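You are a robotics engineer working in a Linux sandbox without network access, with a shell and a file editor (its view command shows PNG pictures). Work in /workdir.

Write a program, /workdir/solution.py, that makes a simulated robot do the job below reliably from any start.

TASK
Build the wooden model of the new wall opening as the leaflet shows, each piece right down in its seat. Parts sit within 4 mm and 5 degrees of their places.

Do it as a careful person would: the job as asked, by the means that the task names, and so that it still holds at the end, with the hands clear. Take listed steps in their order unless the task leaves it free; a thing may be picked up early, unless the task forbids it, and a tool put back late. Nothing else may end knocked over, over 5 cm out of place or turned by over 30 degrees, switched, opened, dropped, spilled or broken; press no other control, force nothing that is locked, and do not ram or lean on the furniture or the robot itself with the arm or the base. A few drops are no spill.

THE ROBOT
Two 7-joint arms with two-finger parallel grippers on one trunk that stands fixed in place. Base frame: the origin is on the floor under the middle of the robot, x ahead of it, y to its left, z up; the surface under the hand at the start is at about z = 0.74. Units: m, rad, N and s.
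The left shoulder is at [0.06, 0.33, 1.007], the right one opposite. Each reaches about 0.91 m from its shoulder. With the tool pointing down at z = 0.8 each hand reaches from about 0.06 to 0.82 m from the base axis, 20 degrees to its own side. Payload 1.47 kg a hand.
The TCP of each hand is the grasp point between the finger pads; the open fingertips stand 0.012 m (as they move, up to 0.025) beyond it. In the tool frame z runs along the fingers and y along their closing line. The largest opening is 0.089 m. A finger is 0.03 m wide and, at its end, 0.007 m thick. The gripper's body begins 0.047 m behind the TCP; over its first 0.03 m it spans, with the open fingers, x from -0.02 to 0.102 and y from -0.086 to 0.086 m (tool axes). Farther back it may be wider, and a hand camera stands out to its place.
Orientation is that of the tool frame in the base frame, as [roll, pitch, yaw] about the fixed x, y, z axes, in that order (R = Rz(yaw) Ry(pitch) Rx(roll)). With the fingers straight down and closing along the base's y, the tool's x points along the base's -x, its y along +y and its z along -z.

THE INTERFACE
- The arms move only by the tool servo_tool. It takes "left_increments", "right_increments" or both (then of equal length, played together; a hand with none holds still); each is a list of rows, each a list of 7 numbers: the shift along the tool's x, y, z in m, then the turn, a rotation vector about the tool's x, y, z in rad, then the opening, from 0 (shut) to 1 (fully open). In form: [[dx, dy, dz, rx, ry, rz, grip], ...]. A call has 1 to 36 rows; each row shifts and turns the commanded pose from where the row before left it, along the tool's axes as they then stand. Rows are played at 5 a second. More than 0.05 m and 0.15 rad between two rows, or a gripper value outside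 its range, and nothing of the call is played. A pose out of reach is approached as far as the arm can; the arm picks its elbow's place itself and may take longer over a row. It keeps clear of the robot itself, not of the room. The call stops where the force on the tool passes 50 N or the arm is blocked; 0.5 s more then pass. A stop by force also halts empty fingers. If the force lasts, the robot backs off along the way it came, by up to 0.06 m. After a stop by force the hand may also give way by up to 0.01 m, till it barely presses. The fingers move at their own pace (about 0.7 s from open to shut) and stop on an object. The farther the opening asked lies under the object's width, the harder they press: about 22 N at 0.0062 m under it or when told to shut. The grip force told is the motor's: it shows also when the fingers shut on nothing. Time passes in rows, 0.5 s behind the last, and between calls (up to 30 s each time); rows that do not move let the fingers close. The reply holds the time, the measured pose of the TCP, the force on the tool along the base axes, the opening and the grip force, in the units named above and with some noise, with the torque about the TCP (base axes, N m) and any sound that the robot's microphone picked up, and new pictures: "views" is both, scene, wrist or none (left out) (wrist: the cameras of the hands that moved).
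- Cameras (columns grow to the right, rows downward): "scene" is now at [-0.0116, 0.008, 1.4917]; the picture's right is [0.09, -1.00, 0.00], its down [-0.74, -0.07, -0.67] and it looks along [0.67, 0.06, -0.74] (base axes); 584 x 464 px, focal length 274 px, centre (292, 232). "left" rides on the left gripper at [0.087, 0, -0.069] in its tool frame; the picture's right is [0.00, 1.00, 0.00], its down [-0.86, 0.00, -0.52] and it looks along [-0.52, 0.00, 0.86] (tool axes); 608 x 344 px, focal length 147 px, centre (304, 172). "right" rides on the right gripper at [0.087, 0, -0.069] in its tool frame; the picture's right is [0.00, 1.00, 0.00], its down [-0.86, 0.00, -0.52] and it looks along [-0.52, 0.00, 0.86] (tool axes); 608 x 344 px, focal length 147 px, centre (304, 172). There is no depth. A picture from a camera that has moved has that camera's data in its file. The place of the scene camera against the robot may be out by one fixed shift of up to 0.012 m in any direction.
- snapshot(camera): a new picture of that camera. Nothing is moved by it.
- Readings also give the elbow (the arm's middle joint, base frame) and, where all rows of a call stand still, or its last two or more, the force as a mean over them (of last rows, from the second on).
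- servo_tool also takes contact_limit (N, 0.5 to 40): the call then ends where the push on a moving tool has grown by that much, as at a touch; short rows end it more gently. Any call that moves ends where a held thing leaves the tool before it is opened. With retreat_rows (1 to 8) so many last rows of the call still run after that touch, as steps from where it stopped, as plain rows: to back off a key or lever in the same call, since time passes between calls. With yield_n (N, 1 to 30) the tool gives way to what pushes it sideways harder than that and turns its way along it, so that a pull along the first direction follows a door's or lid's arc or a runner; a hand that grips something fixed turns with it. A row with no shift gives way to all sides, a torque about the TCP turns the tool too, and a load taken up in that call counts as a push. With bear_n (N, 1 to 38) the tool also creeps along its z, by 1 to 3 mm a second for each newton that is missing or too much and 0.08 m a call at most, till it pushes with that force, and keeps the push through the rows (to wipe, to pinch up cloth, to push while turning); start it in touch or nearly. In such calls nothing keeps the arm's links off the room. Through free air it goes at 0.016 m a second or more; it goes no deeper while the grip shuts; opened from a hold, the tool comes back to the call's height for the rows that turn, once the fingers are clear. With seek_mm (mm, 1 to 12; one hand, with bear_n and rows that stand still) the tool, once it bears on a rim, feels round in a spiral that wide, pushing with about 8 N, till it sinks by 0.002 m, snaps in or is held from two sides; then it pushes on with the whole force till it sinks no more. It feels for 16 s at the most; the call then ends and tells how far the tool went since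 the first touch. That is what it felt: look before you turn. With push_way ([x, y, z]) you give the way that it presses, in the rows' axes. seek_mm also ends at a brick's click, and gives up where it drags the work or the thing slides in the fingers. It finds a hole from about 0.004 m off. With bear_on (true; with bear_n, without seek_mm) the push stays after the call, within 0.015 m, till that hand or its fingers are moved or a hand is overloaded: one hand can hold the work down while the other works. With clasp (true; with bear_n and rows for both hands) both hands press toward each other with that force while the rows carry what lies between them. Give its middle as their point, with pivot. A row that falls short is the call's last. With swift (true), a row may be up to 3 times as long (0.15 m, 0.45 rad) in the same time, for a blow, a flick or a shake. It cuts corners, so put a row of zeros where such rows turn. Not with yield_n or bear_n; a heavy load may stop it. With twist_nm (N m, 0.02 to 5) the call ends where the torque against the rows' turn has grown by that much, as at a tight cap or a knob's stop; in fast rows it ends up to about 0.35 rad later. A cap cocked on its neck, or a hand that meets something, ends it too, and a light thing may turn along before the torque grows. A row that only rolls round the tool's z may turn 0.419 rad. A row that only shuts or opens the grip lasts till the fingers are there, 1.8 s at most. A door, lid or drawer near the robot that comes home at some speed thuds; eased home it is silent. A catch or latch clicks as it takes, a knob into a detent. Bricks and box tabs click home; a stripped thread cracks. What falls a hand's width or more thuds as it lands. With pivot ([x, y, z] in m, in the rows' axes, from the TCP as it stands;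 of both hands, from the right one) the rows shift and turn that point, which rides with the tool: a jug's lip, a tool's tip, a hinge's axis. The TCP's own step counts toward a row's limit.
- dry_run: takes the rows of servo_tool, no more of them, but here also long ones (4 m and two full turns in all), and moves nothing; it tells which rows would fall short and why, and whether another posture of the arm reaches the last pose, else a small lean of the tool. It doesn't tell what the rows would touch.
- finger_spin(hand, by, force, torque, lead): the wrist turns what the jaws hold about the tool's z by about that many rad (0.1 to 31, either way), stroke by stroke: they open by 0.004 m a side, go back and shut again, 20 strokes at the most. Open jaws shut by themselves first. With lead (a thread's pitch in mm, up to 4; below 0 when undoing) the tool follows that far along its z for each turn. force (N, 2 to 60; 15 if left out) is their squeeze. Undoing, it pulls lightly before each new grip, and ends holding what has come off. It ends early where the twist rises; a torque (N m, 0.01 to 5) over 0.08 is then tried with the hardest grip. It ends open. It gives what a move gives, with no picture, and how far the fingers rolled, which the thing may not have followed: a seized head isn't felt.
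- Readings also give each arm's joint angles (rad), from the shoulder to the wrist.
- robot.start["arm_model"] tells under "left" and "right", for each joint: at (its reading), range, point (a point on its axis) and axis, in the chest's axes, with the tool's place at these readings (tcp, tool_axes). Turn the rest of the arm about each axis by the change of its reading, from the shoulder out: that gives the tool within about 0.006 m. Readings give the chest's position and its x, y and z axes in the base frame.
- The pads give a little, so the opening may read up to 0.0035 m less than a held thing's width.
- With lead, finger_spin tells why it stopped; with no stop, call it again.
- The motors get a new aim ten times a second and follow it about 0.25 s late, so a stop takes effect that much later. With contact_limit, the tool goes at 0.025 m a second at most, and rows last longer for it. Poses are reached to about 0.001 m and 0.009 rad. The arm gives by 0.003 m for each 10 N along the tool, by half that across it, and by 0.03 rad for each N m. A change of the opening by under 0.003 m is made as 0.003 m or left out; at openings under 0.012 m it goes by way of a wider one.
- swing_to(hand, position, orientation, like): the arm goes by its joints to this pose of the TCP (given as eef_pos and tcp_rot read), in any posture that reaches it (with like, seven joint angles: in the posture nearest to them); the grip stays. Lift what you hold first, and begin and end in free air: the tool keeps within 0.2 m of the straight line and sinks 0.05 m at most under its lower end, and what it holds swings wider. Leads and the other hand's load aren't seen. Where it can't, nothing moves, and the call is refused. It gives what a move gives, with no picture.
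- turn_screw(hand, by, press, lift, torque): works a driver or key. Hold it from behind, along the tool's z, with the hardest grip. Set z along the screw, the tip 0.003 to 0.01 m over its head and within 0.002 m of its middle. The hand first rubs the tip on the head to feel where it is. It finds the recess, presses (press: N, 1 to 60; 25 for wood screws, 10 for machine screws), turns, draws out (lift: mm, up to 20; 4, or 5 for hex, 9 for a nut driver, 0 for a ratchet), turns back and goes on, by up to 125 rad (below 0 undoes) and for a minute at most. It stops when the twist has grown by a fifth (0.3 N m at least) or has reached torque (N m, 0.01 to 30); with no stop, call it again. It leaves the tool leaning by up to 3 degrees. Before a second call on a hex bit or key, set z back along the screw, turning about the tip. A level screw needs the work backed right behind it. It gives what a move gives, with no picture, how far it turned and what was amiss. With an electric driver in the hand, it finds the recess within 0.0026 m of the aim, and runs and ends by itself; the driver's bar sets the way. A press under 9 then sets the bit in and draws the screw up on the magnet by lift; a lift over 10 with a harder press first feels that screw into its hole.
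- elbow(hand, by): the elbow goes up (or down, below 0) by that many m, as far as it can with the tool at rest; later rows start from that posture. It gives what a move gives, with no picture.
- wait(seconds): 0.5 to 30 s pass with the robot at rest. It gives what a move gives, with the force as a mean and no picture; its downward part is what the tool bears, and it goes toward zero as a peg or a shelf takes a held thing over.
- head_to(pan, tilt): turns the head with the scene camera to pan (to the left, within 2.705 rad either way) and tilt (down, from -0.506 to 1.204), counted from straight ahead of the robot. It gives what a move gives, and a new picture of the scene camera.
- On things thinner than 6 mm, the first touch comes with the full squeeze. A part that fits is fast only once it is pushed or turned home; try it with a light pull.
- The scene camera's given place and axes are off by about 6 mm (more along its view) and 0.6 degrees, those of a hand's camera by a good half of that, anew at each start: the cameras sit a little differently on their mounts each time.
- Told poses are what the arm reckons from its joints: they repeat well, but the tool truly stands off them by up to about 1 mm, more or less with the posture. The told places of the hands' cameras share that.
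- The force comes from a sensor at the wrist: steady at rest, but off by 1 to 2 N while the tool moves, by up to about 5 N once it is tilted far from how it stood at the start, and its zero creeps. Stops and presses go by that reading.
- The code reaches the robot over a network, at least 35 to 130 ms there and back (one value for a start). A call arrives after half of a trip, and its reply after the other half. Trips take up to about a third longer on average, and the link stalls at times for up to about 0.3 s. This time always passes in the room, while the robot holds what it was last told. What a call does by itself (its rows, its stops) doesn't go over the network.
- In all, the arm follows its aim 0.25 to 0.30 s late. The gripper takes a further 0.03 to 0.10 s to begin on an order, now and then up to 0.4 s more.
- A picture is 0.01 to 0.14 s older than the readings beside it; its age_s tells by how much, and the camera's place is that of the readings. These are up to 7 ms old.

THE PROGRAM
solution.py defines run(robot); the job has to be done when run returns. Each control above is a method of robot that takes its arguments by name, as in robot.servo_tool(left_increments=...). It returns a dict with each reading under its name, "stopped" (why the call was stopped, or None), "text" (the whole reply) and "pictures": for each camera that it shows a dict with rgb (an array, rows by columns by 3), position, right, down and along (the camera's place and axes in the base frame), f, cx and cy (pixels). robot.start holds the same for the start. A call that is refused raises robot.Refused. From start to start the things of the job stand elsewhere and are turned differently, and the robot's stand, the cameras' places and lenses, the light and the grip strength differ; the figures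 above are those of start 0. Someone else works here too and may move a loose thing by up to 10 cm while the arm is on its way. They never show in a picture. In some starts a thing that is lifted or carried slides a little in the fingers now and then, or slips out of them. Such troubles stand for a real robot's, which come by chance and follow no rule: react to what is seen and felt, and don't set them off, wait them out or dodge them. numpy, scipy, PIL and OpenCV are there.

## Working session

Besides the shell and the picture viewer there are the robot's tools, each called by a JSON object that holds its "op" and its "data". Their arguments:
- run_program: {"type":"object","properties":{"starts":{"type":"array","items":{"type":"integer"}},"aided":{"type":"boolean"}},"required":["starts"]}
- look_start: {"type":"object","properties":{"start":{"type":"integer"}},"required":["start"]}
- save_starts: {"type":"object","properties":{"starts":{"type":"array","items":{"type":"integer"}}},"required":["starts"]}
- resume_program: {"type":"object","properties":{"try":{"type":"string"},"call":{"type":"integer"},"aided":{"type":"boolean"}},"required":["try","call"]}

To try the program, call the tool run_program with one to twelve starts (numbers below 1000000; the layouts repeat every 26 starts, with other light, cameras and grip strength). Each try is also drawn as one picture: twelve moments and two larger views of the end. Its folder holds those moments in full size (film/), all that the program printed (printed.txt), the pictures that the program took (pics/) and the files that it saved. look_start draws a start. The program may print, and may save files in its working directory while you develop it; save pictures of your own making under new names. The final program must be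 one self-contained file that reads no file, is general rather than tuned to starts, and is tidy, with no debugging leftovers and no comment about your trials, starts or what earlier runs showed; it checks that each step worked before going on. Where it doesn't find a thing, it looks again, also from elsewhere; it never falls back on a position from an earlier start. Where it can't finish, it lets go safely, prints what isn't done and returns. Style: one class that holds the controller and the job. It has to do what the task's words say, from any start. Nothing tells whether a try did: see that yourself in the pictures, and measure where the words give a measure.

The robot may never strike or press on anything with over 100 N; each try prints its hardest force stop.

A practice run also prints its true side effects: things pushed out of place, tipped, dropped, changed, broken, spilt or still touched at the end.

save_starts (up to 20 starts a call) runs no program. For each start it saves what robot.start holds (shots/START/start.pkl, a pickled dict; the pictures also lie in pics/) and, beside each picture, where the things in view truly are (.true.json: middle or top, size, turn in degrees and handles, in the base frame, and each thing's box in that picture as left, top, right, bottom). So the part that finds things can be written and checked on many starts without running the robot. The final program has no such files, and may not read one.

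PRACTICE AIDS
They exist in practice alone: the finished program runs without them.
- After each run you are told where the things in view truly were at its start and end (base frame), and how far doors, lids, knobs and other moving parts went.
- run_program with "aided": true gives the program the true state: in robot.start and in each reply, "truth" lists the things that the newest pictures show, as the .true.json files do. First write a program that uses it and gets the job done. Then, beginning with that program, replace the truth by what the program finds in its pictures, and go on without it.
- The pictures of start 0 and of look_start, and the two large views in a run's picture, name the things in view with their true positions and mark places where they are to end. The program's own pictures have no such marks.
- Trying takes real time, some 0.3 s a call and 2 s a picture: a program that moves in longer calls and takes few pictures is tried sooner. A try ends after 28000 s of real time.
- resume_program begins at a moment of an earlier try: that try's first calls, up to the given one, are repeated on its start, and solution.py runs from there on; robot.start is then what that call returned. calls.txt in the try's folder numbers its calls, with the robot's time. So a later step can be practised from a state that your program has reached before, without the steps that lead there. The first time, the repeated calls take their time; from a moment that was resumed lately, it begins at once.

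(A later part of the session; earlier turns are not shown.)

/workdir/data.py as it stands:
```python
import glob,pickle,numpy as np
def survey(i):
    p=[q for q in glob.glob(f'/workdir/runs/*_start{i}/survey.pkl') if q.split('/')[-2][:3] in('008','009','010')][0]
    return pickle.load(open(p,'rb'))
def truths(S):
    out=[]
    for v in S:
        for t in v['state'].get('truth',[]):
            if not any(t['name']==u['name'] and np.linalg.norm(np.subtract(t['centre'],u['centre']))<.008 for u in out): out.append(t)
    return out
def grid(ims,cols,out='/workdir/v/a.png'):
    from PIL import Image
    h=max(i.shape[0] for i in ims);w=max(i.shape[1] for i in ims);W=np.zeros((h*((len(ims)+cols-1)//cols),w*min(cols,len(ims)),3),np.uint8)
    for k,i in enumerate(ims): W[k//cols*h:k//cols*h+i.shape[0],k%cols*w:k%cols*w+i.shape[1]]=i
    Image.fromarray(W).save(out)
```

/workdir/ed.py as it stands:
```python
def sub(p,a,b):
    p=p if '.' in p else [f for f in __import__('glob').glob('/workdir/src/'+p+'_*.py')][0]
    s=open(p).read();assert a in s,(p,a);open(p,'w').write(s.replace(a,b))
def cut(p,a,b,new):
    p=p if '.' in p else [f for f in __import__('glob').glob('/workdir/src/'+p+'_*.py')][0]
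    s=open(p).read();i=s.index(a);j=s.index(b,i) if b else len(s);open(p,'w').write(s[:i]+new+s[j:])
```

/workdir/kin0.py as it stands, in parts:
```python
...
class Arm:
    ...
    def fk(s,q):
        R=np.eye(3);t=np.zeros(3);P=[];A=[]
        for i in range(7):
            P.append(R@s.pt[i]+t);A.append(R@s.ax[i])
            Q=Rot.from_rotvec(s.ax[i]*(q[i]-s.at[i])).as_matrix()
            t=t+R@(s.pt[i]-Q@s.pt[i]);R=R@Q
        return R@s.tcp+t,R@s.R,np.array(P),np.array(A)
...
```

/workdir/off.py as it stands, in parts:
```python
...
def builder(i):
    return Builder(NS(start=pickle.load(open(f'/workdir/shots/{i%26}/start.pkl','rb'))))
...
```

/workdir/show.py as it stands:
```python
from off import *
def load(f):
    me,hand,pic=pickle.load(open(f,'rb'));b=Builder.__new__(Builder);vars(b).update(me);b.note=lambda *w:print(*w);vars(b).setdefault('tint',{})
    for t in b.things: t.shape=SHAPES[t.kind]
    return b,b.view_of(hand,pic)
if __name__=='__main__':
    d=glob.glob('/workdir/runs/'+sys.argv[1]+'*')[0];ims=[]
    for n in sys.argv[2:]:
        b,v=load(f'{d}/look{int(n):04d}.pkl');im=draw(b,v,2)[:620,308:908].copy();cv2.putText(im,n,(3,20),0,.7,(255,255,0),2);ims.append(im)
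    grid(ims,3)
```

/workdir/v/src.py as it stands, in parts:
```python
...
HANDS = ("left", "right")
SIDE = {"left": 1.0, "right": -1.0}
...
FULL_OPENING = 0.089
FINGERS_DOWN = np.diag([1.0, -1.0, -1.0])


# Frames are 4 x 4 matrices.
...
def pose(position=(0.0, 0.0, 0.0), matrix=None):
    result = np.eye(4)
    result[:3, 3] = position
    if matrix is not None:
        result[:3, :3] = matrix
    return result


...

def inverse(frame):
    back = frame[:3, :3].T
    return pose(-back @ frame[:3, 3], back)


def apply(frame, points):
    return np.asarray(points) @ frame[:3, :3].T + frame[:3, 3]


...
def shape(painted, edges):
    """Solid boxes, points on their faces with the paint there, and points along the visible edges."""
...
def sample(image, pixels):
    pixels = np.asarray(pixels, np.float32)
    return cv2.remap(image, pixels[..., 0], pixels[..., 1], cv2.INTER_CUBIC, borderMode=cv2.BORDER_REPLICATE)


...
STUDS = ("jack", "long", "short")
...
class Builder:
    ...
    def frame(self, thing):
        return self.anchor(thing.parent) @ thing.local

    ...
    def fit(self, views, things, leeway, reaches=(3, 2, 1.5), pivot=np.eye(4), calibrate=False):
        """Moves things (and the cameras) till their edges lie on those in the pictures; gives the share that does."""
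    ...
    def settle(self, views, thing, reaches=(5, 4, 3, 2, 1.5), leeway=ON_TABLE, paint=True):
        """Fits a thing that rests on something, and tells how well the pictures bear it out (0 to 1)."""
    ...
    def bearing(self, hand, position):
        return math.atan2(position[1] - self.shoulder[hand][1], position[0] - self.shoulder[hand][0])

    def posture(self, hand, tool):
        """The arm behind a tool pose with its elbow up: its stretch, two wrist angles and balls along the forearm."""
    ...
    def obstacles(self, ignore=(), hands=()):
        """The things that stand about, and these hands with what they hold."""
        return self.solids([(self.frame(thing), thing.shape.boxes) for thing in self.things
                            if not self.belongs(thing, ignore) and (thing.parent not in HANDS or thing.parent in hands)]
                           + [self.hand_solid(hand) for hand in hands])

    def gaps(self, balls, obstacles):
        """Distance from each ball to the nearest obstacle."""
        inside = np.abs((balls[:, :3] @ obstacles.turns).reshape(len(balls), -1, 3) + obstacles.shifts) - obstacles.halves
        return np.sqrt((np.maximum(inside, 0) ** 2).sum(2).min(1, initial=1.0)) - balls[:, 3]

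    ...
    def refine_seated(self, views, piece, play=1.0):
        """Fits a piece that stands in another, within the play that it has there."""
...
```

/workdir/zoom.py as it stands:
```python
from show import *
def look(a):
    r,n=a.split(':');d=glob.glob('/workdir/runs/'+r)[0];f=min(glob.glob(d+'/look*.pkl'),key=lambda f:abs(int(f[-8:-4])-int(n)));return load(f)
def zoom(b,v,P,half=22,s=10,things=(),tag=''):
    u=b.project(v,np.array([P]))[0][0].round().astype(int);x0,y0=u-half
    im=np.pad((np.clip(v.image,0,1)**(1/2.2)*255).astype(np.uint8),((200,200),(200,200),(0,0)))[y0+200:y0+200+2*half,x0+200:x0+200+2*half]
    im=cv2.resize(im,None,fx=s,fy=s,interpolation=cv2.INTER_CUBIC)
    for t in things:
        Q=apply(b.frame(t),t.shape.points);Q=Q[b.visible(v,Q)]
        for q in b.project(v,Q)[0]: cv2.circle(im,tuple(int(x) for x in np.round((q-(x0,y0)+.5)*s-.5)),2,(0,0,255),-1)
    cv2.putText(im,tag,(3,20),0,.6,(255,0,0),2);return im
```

```bash
cd /workdir; cat runs/018_start2/log.txt | grep -v "route\|drag\|stand" | cut -c1-170 | awk '{ $1=$1; print }' | grep -v "confirm base\|slide\| grip " | grep -B7 TROUBLE | head -90
```

```text
281 516.1 truth short 3 held [-3.8 -0.2 -6.4] tilt 0 dyaw 0.4
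281 516.1 refine header 0.92 105.00 [0.7 0.3 0.3] [ 4. 1. -1.]
282 517.7 steer [[-1.0, -1.0, -3.4]]
283 518.6 steer [[-0.2, -1.0, -3.3]]
284 519.5 steer [[-0.5, -1.0, -3.3]]
285 520.4 steer [[-0.4, -0.3, -3.2]]
286 521.3 SHORT [[0.544, -0.056, 0.954]] [ 0.544 -0.054 0.968] time_s: 521.3 left_eef_pos: [0.299, 0.5402, 1.1393] left_tcp_rot: [-3.14, -0.196, 0.293] left_wrist_forc
286 521.3 TROUBLE the right hand was stopped while lining up
--
293 528.8 refine header 0.91 100.00 [ 0.8 0.4 -0.3] [-7. -1. -1.]
294 530.8 STOP stopped in row 4 (right hand): touch
294 530.8 steer [[-0.8, -0.7, -4.5]]
295 531.6 steer [[-0.5, -0.2, -4.2]]
296 532.5 steer [[-0.7, -0.5, -4.1]]
297 533.5 steer [[-0.8, -1.3, -4.2]]
298 534.4 SHORT [[0.543, -0.056, 0.954]] [ 0.545 -0.054 0.968] time_s: 534.4 left_eef_pos: [0.299, 0.5403, 1.1393] left_tcp_rot: [-3.14, -0.196, 0.293] left_wrist_forc
298 534.4 TROUBLE the right hand was stopped while lining up
--
303 540.0 truth short 3 held [-4.1 -0.4 -8.3] tilt 1 dyaw -0.5
305 541.9 truth short 3 held [-4.4 -0.8 -8. ] tilt 1 dyaw -0.5
305 541.9 refine header 0.89 102.00 [ 0.8 1. -0.2] [ 8. 1. -2.]
306 543.6 STOP stopped in row 5 (right hand): touch
306 543.6 steer [[-2.0, -1.0, -12.7]]
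307 544.7 steer [[-2.0, -1.7, -12.6]]
308 545.8 SHORT [[0.538, -0.056, 0.948]] [ 0.542 -0.053 0.966] time_s: 545.8 left_eef_pos: [0.2989, 0.5403, 1.1393] left_tcp_rot: [-3.14, -0.196, 0.293] left_wrist_for
308 545.8 TROUBLE the right hand was stopped while lining up
--
311 549.5 truth short 3 held [ -8.9 -0.3 -15. ] tilt 1 dyaw -0.4
313 551.4 truth short 3 held [ -9.5 -0.6 -14.9] tilt 1 dyaw -0.4
315 553.2 truth short 3 held [ -9.1 -0.6 -15.3] tilt 1 dyaw -0.4
315 553.2 refine header 0.89 103.00 [ 0.8 1.2 -0. ] [ 7. 1. -2.]
316 554.6 STOP stopped in row 4 (right hand): touch
316 554.6 steer [[0.7, -1.5, -15.8]]
317 555.7 SHORT [[0.538, -0.055, 0.954]] [ 0.538 -0.053 0.967] time_s: 555.7 left_eef_pos: [0.2989, 0.5403, 1.1393] left_tcp_rot: [-3.14, -0.196, 0.295] left_wrist_for
317 555.7 TROUBLE the right hand was stopped while lining up
--
555 969.8 down 0.80 [ 0.3 -0.3 0.1] True
558 973.5 refine joist 0.91 57.74 [-0.6 -0.4 -0.3] [-7. -0. 1.]
558 973.5 sits joist [-0.563 -0.289 -0.252] [-6.638 -0.255 0.735]
558 973.5 take joist right 0.22 0.10 0.00 [0. 0. 0.029]
562 985.8 confirm joist 0.91 0.92 [-0.245 0.92 ] 3
563 988.8 EXTRA {'the right forearm leant on something, up to 22 N': ''}
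563 988.8 SHORT [[0.532, 0.173, 0.814], [0.532, 0.173, 0.771]] [0.537 0.176 0.782] time_s: 988.8 left_eef_pos: [0.3041, 0.54, 1.1466] left_tcp_rot: [-3.136, -0.195, 0.2
563 988.8 TROUBLE the fingers met something
564 991.5 EXTRA {'the right forearm leant on something, up to 23 N': ''}
564 991.5 SHORT [[0.537, 0.171, 0.832]] [0.533 0.168 0.82 ] time_s: 991.5 left_eef_pos: [0.3046, 0.54, 1.1465] left_tcp_rot: [-3.136, -0.194, 0.297] left_wrist_force: [
564 991.5 take joist right 0.31 0.20 0.00 [0. 0.016 0.03 ]
568 1001.9 confirm joist 0.93 0.93 [-0.058 -0.455] 1
569 1005.1 STOP stopped in row 10 (right hand): the arm was blocked (forearm on something outside)
569 1005.1 EXTRA {'the right forearm leant on something, up to 50 N': '', 'hardest press of base, trunk or arm so far': '50 N', 'stops so far': 1}
569 1005.1 TROUBLE the fingers met something
--
571 1010.2 EXTRA {'hardest press of base, trunk or arm so far': '50 N', 'stops so far': 1}
572 1011.2 EXTRA {'hardest press of base, trunk or arm so far': '50 N', 'stops so far': 1}
573 1015.6 EXTRA {'hardest press of base, trunk or arm so far': '50 N', 'stops so far': 1}
574 1016.5 EXTRA {'hardest press of base, trunk or arm so far': '50 N', 'stops so far': 1}
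574 1016.5 confirm joist 0.90 0.90 [-0.051 0.408] -2
575 1019.4 EXTRA {'the right forearm leant on something, up to 32 N': '', 'hardest press of base, trunk or arm so far': '50 N', 'stops so far': 1}
575 1019.4 SHORT [[0.535, 0.156, 0.814], [0.535, 0.156, 0.771]] [0.542 0.162 0.788] time_s: 1019.4 left_eef_pos: [0.3039, 0.5399, 1.1464] left_tcp_rot: [-3.136, -0.195,
575 1019.4 TROUBLE the fingers met something
--
580 1032.5 confirm joist 0.91 0.92 [-0.098 0.001] -1
581 1035.5 EXTRA {'the right forearm leant on something, up to 11 N': '', 'hardest press of base, trunk or arm so far': '50 N', 'stops so far': 1}
581 1035.5 steer [[-2.2, -1.9, -6.9]]
582 1036.3 EXTRA {'the right forearm leant on something, up to 20 N': '', 'hardest press of base, trunk or arm so far': '50 N', 'stops so far': 1}
582 1036.3 steer [[-2.0, -1.8, -6.5]]
583 1037.3 EXTRA {'the right forearm leant on something, up to 28 N': '', 'hardest press of base, trunk or arm so far': '50 N', 'stops so far': 1}
583 1037.3 SHORT [[0.523, 0.184, 0.76]] [0.529 0.189 0.775] time_s: 1037.3 left_eef_pos: [0.3042, 0.5401, 1.1462] left_tcp_rot: [-3.136, -0.195, 0.297] left_wrist_force:
583 1037.3 TROUBLE the right hand was stopped while lining up
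--
585 1042.3 EXTRA {'hardest press of base, trunk or arm so far': '50 N', 'stops so far': 1}
586 1043.2 EXTRA {'hardest press of base, trunk or arm so far': '50 N', 'stops so far': 1}
587 1048.5 EXTRA {'hardest press of base, trunk or arm so far': '50 N', 'stops so far': 1}
588 1049.4 EXTRA {'hardest press of base, trunk or arm so far': '50 N', 'stops so far': 1}
588 1049.4 confirm joist 0.94 0.94 [ 0.032 -0.09 ] -1
589 1052.4 STOP stopped in row 10 (right hand): the arm was blocked (forearm on something outside)
589 1052.4 EXTRA {'the right forearm leant on something, up to 54 N': '', 'hardest press of base, trunk or arm so far': '54 N', 'stops so far': 2}
589 1052.4 TROUBLE the fingers met something
--
679 1182.5 truth joist 18 held [-0. -0.8 -3.7] tilt 2 dyaw 0.0
680 1184.7 STOP stopped in row 5 (right hand): touch
680 1184.7 EXTRA {'hardest press of base, trunk or arm so far': '54 N', 'stops so far': 2}
681 1185.8 EXTRA {'hardest press of base, trunk or arm so far': '54 N', 'stops so far': 2}
682 1187.2 EXTRA {'hardest press of base, trunk or arm so far': '54 N', 'stops so far': 2}
683 1188.2 EXTRA {'hardest press of base, trunk or arm so far': '54 N', 'stops so far': 2}
683 1188.2 confirm joist 0.80 0.79 [-0.411 -1.173] 7
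683 1188.2 TROUBLE the joist won't go into its seat
```

```bash
cd /workdir && awk '$1>=553 && $1<=570' runs/018_start2/trace.txt | cut -c1-190; grep -n "swing\|straighten" runs/018_start2/log.txt | head -3; sed -n 558,564p runs/018_start2/calls.txt | cut -c1-200; cat kin0.py | head -60; grep -c "leant" runs/01[678]*/log.txt
```

```text
553 964.9 r rows1 [0.6037, -0.1297, 1.0156] q[1.136, 0.204, -0.813, 1.81, 0.072, 0.92, 0.309] el[0.1349, -0.2602, 1.287] F[0.1, -0.6, 0.0] w10.1 g28
554 965.8 r rows1 [0.604, -0.1286, 1.0155] q[1.133, 0.216, -0.812, 1.794, 0.073, 0.937, 0.309] el[0.1359, -0.257, 1.2849] F[0.0, -0.6, 0.0] w10.1 g28
555 969.8 r rows15 [0.6043, -0.1284, 0.9992] q[1.119, 0.232, -0.798, 1.822, 0.091, 0.901, 0.298] el[0.139, -0.2539, 1.2839] F[0.3, -0.3, 0.1] w10.1 g28
556 971.1 r rows1 [0.6042, -0.1284, 0.9992] q[1.126, 0.225, -0.801, 1.834, 0.082, 0.887, 0.305] el[0.1381, -0.2551, 1.284] F[0.3, -0.6, 0.1] w24.1 g0
557 972.6 r rows4 [0.6034, -0.1287, 1.0494] q[1.121, 0.188, -0.799, 1.723, 0.047, 1.023, 0.321] el[0.1331, -0.2639, 1.2879] F[0.3, -0.4, 0.0] w24.1 g0
558 973.5 r rows1 [0.6035, -0.1286, 1.0493] q[1.121, 0.19, -0.799, 1.723, 0.047, 1.023, 0.321] el[0.134, -0.2641, 1.288] F[0.3, -0.4, -0.1] w24.1 g0
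559 977.3 r rows15 [0.4618, 0.0983, 1.1195] q[1.044, 0.433, -0.401, 1.072, 0.257, 1.627, -1.192] el[0.1621, -0.1958, 1.253] F[0.3, -0.6, 0.0] w31.8 g0
561 984.9 r rows22 [0.5317, 0.1706, 0.8184] q[0.384, 1.021, 0.712, 1.136, -0.56, 1.129, -0.845] el[0.2981, -0.1971, 1.126] F[0.1, -0.3, 0.0] w31.8 g0
562 985.8 r rows1 [0.5318, 0.1705, 0.8189] q[0.384, 1.019, 0.712, 1.136, -0.56, 1.129, -0.845] el[0.2981, -0.1971, 1.126] F[0.1, -0.3, 0.1] w31.8 g0
563 988.8 r rows11 [0.5368, 0.1757, 0.7823] q[0.405, 1.079, 0.677, 1.131, -0.588, 1.052, -0.836] el[0.3022, -0.19, 1.109] F[-0.1, -0.6, 0.3] w31.8 g0
564 991.5 r rows10 [0.5333, 0.1681, 0.8202] q[0.387, 1.011, 0.698, 1.141, -0.552, 1.127, -0.85] el[0.2971, -0.197, 1.1292] F[0.1, -0.6, 0.1] w31.8 g0
565 996.3 r rows19 [0.4673, 0.1199, 1.1189] q[0.265, 0.56, 0.845, 1.035, -0.253, 1.581, -0.904] el[0.228, -0.2438, 1.2372] F[0.5, -0.8, 0.2] w31.8 g0
567 1000.2 r rows7 [0.5272, 0.1874, 0.8206] q[0.384, 1.009, 0.686, 1.166, -0.45, 1.035, -0.906] el[0.2978, -0.198, 1.1291] F[0.0, -0.6, 0.1] w31.8 g0
568 1001.9 r rows1 [0.5274, 0.1877, 0.8197] q[0.384, 1.011, 0.686, 1.166, -0.45, 1.033, -0.906] el[0.2979, -0.1979, 1.1281] F[-0.3, -0.4, 0.1] w31.8 g0
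569 1005.1 r rows10 [0.5348, 0.1963, 0.8007] q[0.401, 1.042, 0.66, 1.166, -0.471, 0.953, -0.895] el[0.3002, -0.1929, 1.119] F[-0.2, -0.5, 0.0] w31.8 g0
570 1007.9 r rows10 [0.5357, 0.1847, 0.8476] q[0.363, 0.953, 0.688, 1.194, -0.438, 1.021, -0.908] el[0.2932, -0.206, 1.1439] F[0.1, -0.6, 0.0] w31.8 g0
558 973.5 s servo_tool
559 977.3 s servo_tool
560 979.6 s swing_to
561 984.9 s servo_tool
562 985.8 s servo_tool
563 988.8 s servo_tool
564 991.5 s servo_tool
import pickle,numpy as np
from lib0 import *
d=pickle.load(open('/workdir/shots/0/start.pkl','rb'))
class Arm:
    def __init__(s,m,chest):
        s.at=np.array(m['at']);s.pt=np.array(m['point'])+chest;s.ax=np.array(m['axis']);s.ax/=np.linalg.norm(s.ax,axis=1)[:,None]
        s.tcp=np.array(m['tcp'])+chest;s.R=np.array(m['tool_axes']).T;s.rng=np.array(m['range'])
    def fk(s,q):
        R=np.eye(3);t=np.zeros(3);P=[];A=[]
        for i in range(7):
            P.append(R@s.pt[i]+t);A.append(R@s.ax[i])
            Q=Rot.from_rotvec(s.ax[i]*(q[i]-s.at[i])).as_matrix()
            t=t+R@(s.pt[i]-Q@s.pt[i]);R=R@Q
        return R@s.tcp+t,R@s.R,np.array(P),np.array(A)
if __name__=='__main__':
    np.set_printoptions(precision=4,suppress=True)
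    for i in (0,1,5):
      d=pickle.load(open(f'/workdir/shots/{i}/start.pkl','rb'))
      for h in('left','right'):
        a=Arm(d['arm_model'][h],np.array(d['chest position']))
        print(i,h,*a.fk(np.zeros(7)),sep='\n') if i==0 else print(a.fk(np.zeros(7))[0])
    for i in range(26):
      d=pickle.load(open(f'/workdir/shots/{i}/start.pkl','rb'))
      print(i,d['left_eef_pos'],d['left_joint angles'],d['right_eef_pos'],d['right_joint angles'],d['chest position'][2],d['pictures']['left']['f'],d['pictures']['right']['f'],d['pictures']['scene']['f'],d['pictures']['left']['rgb'].shape)
runs/016_start0/log.txt:0
runs/016_start16/log.txt:0
runs/016_start3/log.txt:0
runs/017_start0/log.txt:0
runs/017_start1/log.txt:0
runs/017_start10/log.txt:0
runs/017_start11/log.txt:0
runs/017_start14/log.txt:0
runs/017_start19/log.txt:0
runs/017_start2/log.txt:0
runs/017_start5/log.txt:0
runs/017_start7/log.txt:0
runs/017_start9/log.txt:0
runs/018_start10/log.txt:0
runs/018_start11/log.txt:0
runs/018_start14/log.txt:0
runs/018_start2/log.txt:12
runs/018_start7/log.txt:0
runs/018_start9/log.txt:0
```

```bash
cd /workdir && cat > t15.py <<'E'
from off import *
import re
from kin0 import Arm
import matplotlib
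E
python -c "import matplotlib" ; cat > t15.py <<'E'
from off import *
import re
from kin0 import Arm
rows=[]
for d in sorted(glob.glob('runs/01[78]_*')):
    i=int(d.split('start')[1]);s=pickle.load(open(f'shots/{i%26}/start.pkl','rb'));b=builder(i)
    A={h:Arm(s['arm_model'][h],np.array(s['chest position'])) for h in HANDS}
    for l in open(d+'/trace.txt'):
        m=re.findall(r'\[(.*?)\]',l);h='left' if l.split()[2]=='l' else 'right'
        p,q,el=[np.array(eval(x)) for x in m[:3]]
        t,R,P,Ax=A[h].fk(q);T=pose(p,Rotation.from_matrix(R).as_matrix())
        arm=b.posture(h,T);sh=b.shoulder[h];w=arm.balls[0,:3]
        u=(w-sh)/np.linalg.norm(w-sh);e=el-sh;e-=e@u*u;up=np.array([0,0,1.])-u[2]*u;up/=np.linalg.norm(up);left=np.cross(up,u)
        sw=math.atan2(e@left,e@up)
        real=Ax[4]*np.sign(Ax[4]@(w-el));mod=(arm.balls[0,:3]-arm.balls[1,:3])/.07
        rows.append((SIDE[h],-SIDE[h]*b.bearing(h,w),SIDE[h]*sw,q[2],p[2],np.linalg.norm(P[5]-w-(P[5]-w)@Ax[5]*Ax[5]),math.acos(min(1,real@mod)),arm.stretch))
R=np.array(rows);np.save('v/sw.npy',R)
for side in (1,-1):
  for lo in np.arange(-.9,1.3,.15):
    k=(R[:,0]==side)&(R[:,1]>=lo)&(R[:,1]<lo+.15)&(R[:,4]<1.06)
    if k.sum(): print(side,'inward bearing %.2f'%lo,k.sum(),'outward swivel',np.percentile(R[k,2],[0,10,50,90,100]),'wrist err mm',np.percentile(R[k,5],[50,100])*1000,'axis err',np.percentile(R[k,6],[50,100]))
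E
export OMP_NUM_THREADS=1 OPENBLAS_NUM_THREADS=1; python t15.py
```

```text
1 inward bearing -0.60 24 outward swivel [-0.26 -0.23  0.18  0.28  0.32] wrist err mm [ 1.19 13.96] axis err [0.17 0.29]
1 inward bearing -0.45 40 outward swivel [-0.34 -0.31 -0.02  0.03  0.04] wrist err mm [ 1.85 11.69] axis err [0.02 0.19]
1 inward bearing -0.30 81 outward swivel [-0.29 -0.25  0.01  0.03  0.04] wrist err mm [ 3.55 81.16] axis err [0.07 0.27]
1 inward bearing -0.15 246 outward swivel [-0.23 -0.08  0.    0.09  0.43] wrist err mm [ 0.5  13.08] axis err [0.02 0.27]
1 inward bearing 0.00 198 outward swivel [-1.02 -0.69  0.01  0.44  1.  ] wrist err mm [ 1.13 23.33] axis err [0.03 0.86]
1 inward bearing 0.15 281 outward swivel [-0.89  0.01  0.06  0.07  0.23] wrist err mm [ 0.58 24.33] axis err [0.04 0.5 ]
1 inward bearing 0.30 192 outward swivel [-0.7  -0.16  0.05  0.63  0.7 ] wrist err mm [ 0.8  27.54] axis err [0.09 0.64]
1 inward bearing 0.45 133 outward swivel [-0.66 -0.37  0.11  0.32  0.55] wrist err mm [ 2.29 47.54] axis err [0.06 0.31]
1 inward bearing 0.60 192 outward swivel [-1.02 -0.13  0.18  0.51  0.54] wrist err mm [ 1.22 40.97] axis err [0.18 0.46]
1 inward bearing 0.75 293 outward swivel [-0.57 -0.16 -0.    0.38  0.48] wrist err mm [ 1.   33.54] axis err [0.12 0.45]
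1 inward bearing 0.90 224 outward swivel [-1.11 -0.78  0.01  0.2   0.43] wrist err mm [ 0.91 25.78] axis err [0.05 0.71]
1 inward bearing 1.05 28 outward swivel [-0.84 -0.66 -0.28  0.33  0.33] wrist err mm [1.   5.68] axis err [0.22 0.51]
-1 inward bearing -0.60 6 outward swivel [0.48 0.48 0.51 0.57 0.58] wrist err mm [5.7  6.03] axis err [0.41 0.47]
-1 inward bearing -0.45 19 outward swivel [-0.21 -0.14 -0.03  0.07  0.15] wrist err mm [ 2.04 11.13] axis err [0.03 0.16]
-1 inward bearing -0.30 102 outward swivel [-0.47 -0.18  0.01  0.1   0.31] wrist err mm [ 2.67 15.27] axis err [0.06 0.39]
-1 inward bearing -0.15 308 outward swivel [-0.53 -0.07  0.    0.14  0.33] wrist err mm [ 0.54 28.44] axis err [0.02 0.46]
-1 inward bearing 0.00 439 outward swivel [-0.28 -0.13 -0.    0.02  1.28] wrist err mm [ 0.57 23.16] axis err [0.01 1.12]
-1 inward bearing 0.15 659 outward swivel [-0.74 -0.16  0.04  0.25  0.74] wrist err mm [ 0.82 33.85] axis err [0.07 0.4 ]
-1 inward bearing 0.30 546 outward swivel [-0.88 -0.08  0.05  0.22  1.13] wrist err mm [ 0.72 23.16] axis err [0.05 0.99]
-1 inward bearing 0.45 700 outward swivel [-1.53 -0.5  -0.17  0.29  0.91] wrist err mm [ 1.63 25.11] axis err [0.22 1.15]
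-1 inward bearing 0.60 383 outward swivel [-0.54 -0.34  0.12  0.35  0.83] wrist err mm [ 1.97 25.84] axis err [0.1  0.61]
-1 inward bearing 0.75 255 outward swivel [-0.5  -0.36 -0.14  0.44  0.66] wrist err mm [ 1.  13.5] axis err [0.14 0.44]
-1 inward bearing 0.90 229 outward swivel [-1.01 -0.33 -0.13  0.01  0.44] wrist err mm [ 0.64 14.33] axis err [0.12 0.36]
-1 inward bearing 1.05 69 outward swivel [-0.86 -0.75 -0.06  0.01  0.43] wrist err mm [ 1.29 95.61] axis err [0.23 0.57]
-1 inward bearing 1.20 18 outward swivel [-0.14 -0.14  0.1   0.15  0.2 ] wrist err mm [ 2.25 16.09] axis err [0.05 0.19]Traceback (most recent call last):
  File "<string>", line 1, in <module>
    import matplotlib
ModuleNotFoundError: No module named 'matplotlib'
```

```bash
cd /workdir && cat > t16.py <<'E'
from zoom import *
from kin0 import Arm
b,v=look('018_start2:562');s=pickle.load(open('shots/2/start.pkl','rb'));A=Arm(s['arm_model']['right'],np.array(s['chest position']))
for q in ([0.405, 1.079, 0.677, 1.131, -0.588, 1.052, -0.836],[0.401, 1.042, 0.66, 1.166, -0.471, 0.953, -0.895]):
    t,R,P,Ax=A.fk(np.array(q));print(t);print(np.c_[P,Ax].round(3))
    T=pose(t,Rotation.from_matrix(R).as_matrix());arm=b.posture('right',T);print(arm.balls.round(3),b.gaps(arm.balls,b.obstacles()).round(3),arm.spin,arm.bend)
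for t in b.things: print(t.kind,b.frame(t)[:3,3].round(3),end='; ')
E
python t16.py; ls runs/018_start2/film
```

```text
[0.54 0.18 0.78]
[[ 0.06 -0.33  1.01  0.    0.    1.  ]
 [ 0.06 -0.33  1.01 -0.39  0.92  0.  ]
 [ 0.3  -0.23  1.15  0.81  0.35  0.47]
 [ 0.3  -0.19  1.11 -0.58  0.6   0.55]
 [ 0.5   0.08  1.02  0.43  0.8  -0.42]
 [ 0.5   0.08  1.02 -0.87  0.49  0.06]
 [ 0.54  0.16  0.93 -0.01  0.1  -0.99]]
[[ 0.49  0.1   1.02  0.05]
 [ 0.44  0.05  1.06  0.05]
 [ 0.4   0.01  1.09  0.05]
 [ 0.36 -0.03  1.13  0.05]
 [ 0.32 -0.07  1.17  0.05]
 [ 0.45  0.13  1.02  0.04]
 [ 0.41  0.09  1.06  0.04]] [0.03 0.07 0.13 0.18 0.24 0.08 0.11] 1.1007861808056423 0.9672982933497725
[0.53 0.2  0.8 ]
[[ 0.06 -0.33  1.01  0.    0.    1.  ]
 [ 0.06 -0.33  1.01 -0.39  0.92  0.  ]
 [ 0.29 -0.23  1.16  0.8   0.34  0.51]
 [ 0.3  -0.19  1.12 -0.59  0.61  0.53]
 [ 0.5   0.08  1.03  0.43  0.8  -0.43]
 [ 0.5   0.08  1.03 -0.84  0.53  0.14]
 [ 0.54  0.16  0.95 -0.03  0.22 -0.98]]
[[ 0.49  0.09  1.03  0.05]
 [ 0.44  0.05  1.07  0.05]
 [ 0.4   0.01  1.1   0.05]
 [ 0.36 -0.04  1.14  0.05]
 [ 0.32 -0.08  1.18  0.05]
 [ 0.45  0.13  1.03  0.04]
 [ 0.41  0.08  1.07  0.04]] [0.03 0.08 0.14 0.19 0.25 0.08 0.12] 1.1165774322594344 0.9062001149429892
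base [ 0.6  -0.1   0.74]; rack [ 0.63 -0.38  0.74]; short [ 0.55 -0.1   0.9 ]; jack [ 0.55 -0.03  0.74]; long [ 0.55 -0.01  0.74]; long [0.55 0.04 0.74]; short [ 0.55 -0.15  0.9 ]; jack [ 0.55 -0.18  0.74]; long [ 0.55 -0.19  0.74]; long [ 0.55 -0.25  0.74]; leaflet [0.75 0.34 0.74]; board [0.75 0.34 0.74]; plate [ 0.55 -0.1   0.95]; header [ 0.55 -0.1   0.89]; joist [ 0.6  -0.13  0.96]; joist [ 0.6  -0.02  0.96]; joist [0.53 0.17 0.74]; joist [0.47 0.44 0.74]; joist [0.6  0.03 0.96]; joist [ 0.6  -0.07  0.96]; short [ 0.55 -0.05  0.9 ]; 00_0s.png
01_41s.png
02_108s.png
03_158s.png
04_231s.png
05_330s.png
06_458s.png
07_629s.png
08_864s.png
09_1010s.png
10_1183s.png
11_1310s.png
```

```bash
cd /workdir && python - <<'E'
from ed import *
cut('a','def inverse(frame):','def apply(frame','')
sub('a','FINGERS_DOWN = np.diag([1.0, -1.0, -1.0])\n','FINGERS_DOWN = np.diag([1.0, -1.0, -1.0])\ninverse = np.linalg.inv\n')
E
cat ed.py; cat > t17.py <<'E'
from zoom import *
import off
G=Builder.fit.__globals__
old=G['nearest_edges']
def make(tan,per,lo,wid,base):
    def ne(image, pixels, normals, reach):
        steps = np.arange(-reach - 1.25, reach + 1.26, 0.25)
        line=pixels[:, None] + steps[:, None] * normals[:, None]
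        profile = np.mean([sample(image, line+s*normals[:,None,::-1]*(1,-1)) for s in tan],axis=0)
        def con(k):
            a,b=profile[:,4+k:profile.shape[1]-4+k],profile[:,4-k:profile.shape[1]-4-k]
            return np.linalg.norm(a-b,axis=2),(np.sqrt((((a-b)/((a+b)/2+0.02))**2).mean(2)) if per else np.linalg.norm(a-b,axis=2)/(np.linalg.norm(a+b,axis=2)/2+.03))
        slope,contrast=con(2)
        wide=np.minimum(con(4)[1],2*contrast) if base else contrast
        peak = (slope[:, 1:-1] >= slope[:, :-2]) & (slope[:, 1:-1] > slope[:, 2:])
        merit = peak * np.minimum(contrast[:, 1:-1], 0.5) * np.exp(-1.5 * (steps[5:-5] / reach) ** 2)
        rows, best = np.arange(len(pixels)), merit.argmax(1) + 1
        before, top, after = slope[rows, best - 1], slope[rows, best], slope[rows, best + 1]
        offset = steps[best + 4] + 0.125 * (before - after) / np.minimum(before - 2 * top + after, -1e-9)
        found = merit.max(1) > 0
        return np.where(found, offset, 0.0), found * np.clip((wide[rows, best] - lo) / wid, 0, 1)
    return ne
V={'old':old,'tan':make((-1,0,1),0,.06,.2,0),'per':make((-1,0,1),1,.06,.2,0),'per.05+.1':make((-1,0,1),1,.05,.1,0),'wide.08+.15':make((-1,0,1),1,.08,.15,1),'wide.06+.1':make((-1,0,1),1,.06,.1,1)}
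rng=np.random.default_rng(0);R={}
files=[f for d in ('018_start7','018_start2','017_start0','017_start1','017_start5','016_start3','016_start16') for f in sorted(glob.glob(f'runs/{d}/look*.pkl'))[10::7]]+sorted(glob.glob('runs/018_start10/look*.pkl'))[24:40:3]
for f in files:
    b,v=load(f);b.note=lambda *w:None
    for t in b.things:
        u,_,w=np.linalg.svd(t.local[:3,:3]);t.local=pose(t.local[:3,3],u@w)
    if b.settle([v],b.base,(3,2,1.5),paint=False)<.8 : continue
    b.settle([v],b.rack,(3,2,1.5),paint=False)
    for t in b.things:
        if not isinstance(t.parent,Record) or t.kind=='board': continue
        L=t.local;a=rng.uniform(0,6.3);off_=pose((.016*math.cos(a),.016*math.sin(a),0)) if t.kind in STUDS else pose((.007,.007,.006))
        for k,fn in V.items():
            G['nearest_edges']=fn
            for neg,l in enumerate((L,L@off_)):
                t.local=l;s=b.refine_seated([v],t,2.0)
                if b.in_sight>30: R.setdefault((t.kind,k),[[],[]])[neg].append(s)
        t.local=L;G['nearest_edges']=old
for (kind,k),(p,n) in sorted(R.items(),key=lambda e:e[0][0]):
    if p and n: print(kind,k.ljust(12),len(p),'pos',np.percentile(p,[1,5,25,50]),'neg',np.percentile(n,[50,75,95,99]),'auc %.3f'%(np.array(p)[:,None]>np.array(n)).mean())
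E
export OMP_NUM_THREADS=1 OPENBLAS_NUM_THREADS=1; time python t17.py
```

```text
def sub(p,a,b):
    p=p if '.' in p else [f for f in __import__('glob').glob('/workdir/src/'+p+'_*.py')][0]
    s=open(p).read();assert a in s,(p,a);open(p,'w').write(s.replace(a,b))
def cut(p,a,b,new):
    p=p if '.' in p else [f for f in __import__('glob').glob('/workdir/src/'+p+'_*.py')][0]
    s=open(p).read();i=s.index(a);j=s.index(b,i) if b else len(s);open(p,'w').write(s[:i]+new+s[j:])
header old          57 pos [0.37 0.39 0.47 0.68] neg [0.29 0.48 0.68 0.77] auc 0.872
header tan          57 pos [0.34 0.36 0.43 0.66] neg [0.28 0.46 0.65 0.78] auc 0.867
header per          57 pos [0.39 0.41 0.45 0.67] neg [0.29 0.47 0.64 0.78] auc 0.876
header per.05+.1    57 pos [0.54 0.58 0.61 0.73] neg [0.37 0.52 0.71 0.83] auc 0.914
header wide.08+.15  56 pos [0.55 0.57 0.63 0.71] neg [0.32 0.52 0.69 0.8 ] auc 0.945
header wide.06+.1   56 pos [0.61 0.64 0.7  0.77] neg [0.38 0.57 0.7  0.82] auc 0.958
jack old          82 pos [0.43 0.51 0.62 0.72] neg [0.34 0.43 0.73 0.85] auc 0.939
jack tan          83 pos [0.32 0.48 0.6  0.71] neg [0.32 0.41 0.75 0.84] auc 0.920
jack per          82 pos [0.33 0.47 0.59 0.72] neg [0.31 0.43 0.76 0.83] auc 0.917
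jack per.05+.1    83 pos [0.39 0.49 0.64 0.76] neg [0.4  0.5  0.8  0.85] auc 0.912
jack wide.08+.15  83 pos [0.37 0.48 0.61 0.75] neg [0.32 0.47 0.77 0.83] auc 0.916
jack wide.06+.1   83 pos [0.4  0.5  0.64 0.78] neg [0.41 0.51 0.77 0.84] auc 0.915
joist old          89 pos [0.5  0.52 0.58 0.61] neg [0.45 0.56 0.75 0.81] auc 0.835
joist tan          89 pos [0.49 0.52 0.57 0.61] neg [0.44 0.57 0.72 0.8 ] auc 0.825
joist per          89 pos [0.5  0.52 0.58 0.62] neg [0.46 0.57 0.73 0.82] auc 0.818
joist per.05+.1    89 pos [0.52 0.57 0.62 0.67] neg [0.52 0.65 0.74 0.82] auc 0.816
joist wide.08+.15  89 pos [0.51 0.55 0.61 0.67] neg [0.49 0.63 0.72 0.78] auc 0.840
joist wide.06+.1   89 pos [0.51 0.57 0.62 0.67] neg [0.51 0.65 0.76 0.82] auc 0.814
long old          149 pos [0.42 0.57 0.71 0.77] neg [0.33 0.44 0.65 0.76] auc 0.973
long tan          149 pos [0.43 0.56 0.7  0.76] neg [0.33 0.42 0.65 0.72] auc 0.976
long per          149 pos [0.43 0.56 0.7  0.77] neg [0.34 0.43 0.65 0.72] auc 0.975
long per.05+.1    149 pos [0.55 0.66 0.75 0.81] neg [0.38 0.49 0.7  0.76] auc 0.983
long wide.08+.15  149 pos [0.55 0.66 0.74 0.8 ] neg [0.36 0.45 0.67 0.74] auc 0.985
long wide.06+.1   149 pos [0.61 0.69 0.77 0.84] neg [0.38 0.49 0.72 0.78] auc 0.986
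plate old          44 pos [0.54 0.59 0.75 0.76] neg [0.5  0.57 0.59 0.8 ] auc 0.959
plate tan          44 pos [0.53 0.58 0.74 0.76] neg [0.48 0.56 0.59 0.79] auc 0.958
plate per          44 pos [0.55 0.6  0.76 0.79] neg [0.49 0.57 0.6  0.79] auc 0.961
plate per.05+.1    44 pos [0.66 0.72 0.87 0.89] neg [0.55 0.68 0.7  0.84] auc 0.982
plate wide.08+.15  44 pos [0.65 0.73 0.87 0.89] neg [0.54 0.66 0.68 0.79] auc 0.987
plate wide.06+.1   44 pos [0.71 0.78 0.89 0.92] neg [0.57 0.69 0.72 0.81] auc 0.988
short old          78 pos [0.41 0.47 0.65 0.74] neg [0.22 0.29 0.41 0.47] auc 0.996
short tan          79 pos [0.4  0.47 0.64 0.74] neg [0.2  0.26 0.41 0.52] auc 0.995
short per          79 pos [0.41 0.47 0.65 0.75] neg [0.2  0.27 0.41 0.55] auc 0.995
short per.05+.1    79 pos [0.48 0.58 0.72 0.8 ] neg [0.25 0.33 0.46 0.59] auc 0.998
short wide.08+.15  79 pos [0.48 0.58 0.71 0.79] neg [0.23 0.29 0.44 0.6 ] auc 0.998
short wide.06+.1   79 pos [0.5  0.6  0.73 0.8 ] neg [0.27 0.34 0.46 0.6 ] auc 0.998
real	1m10.808s
user	1m10.599s
sys	0m0.148s
```

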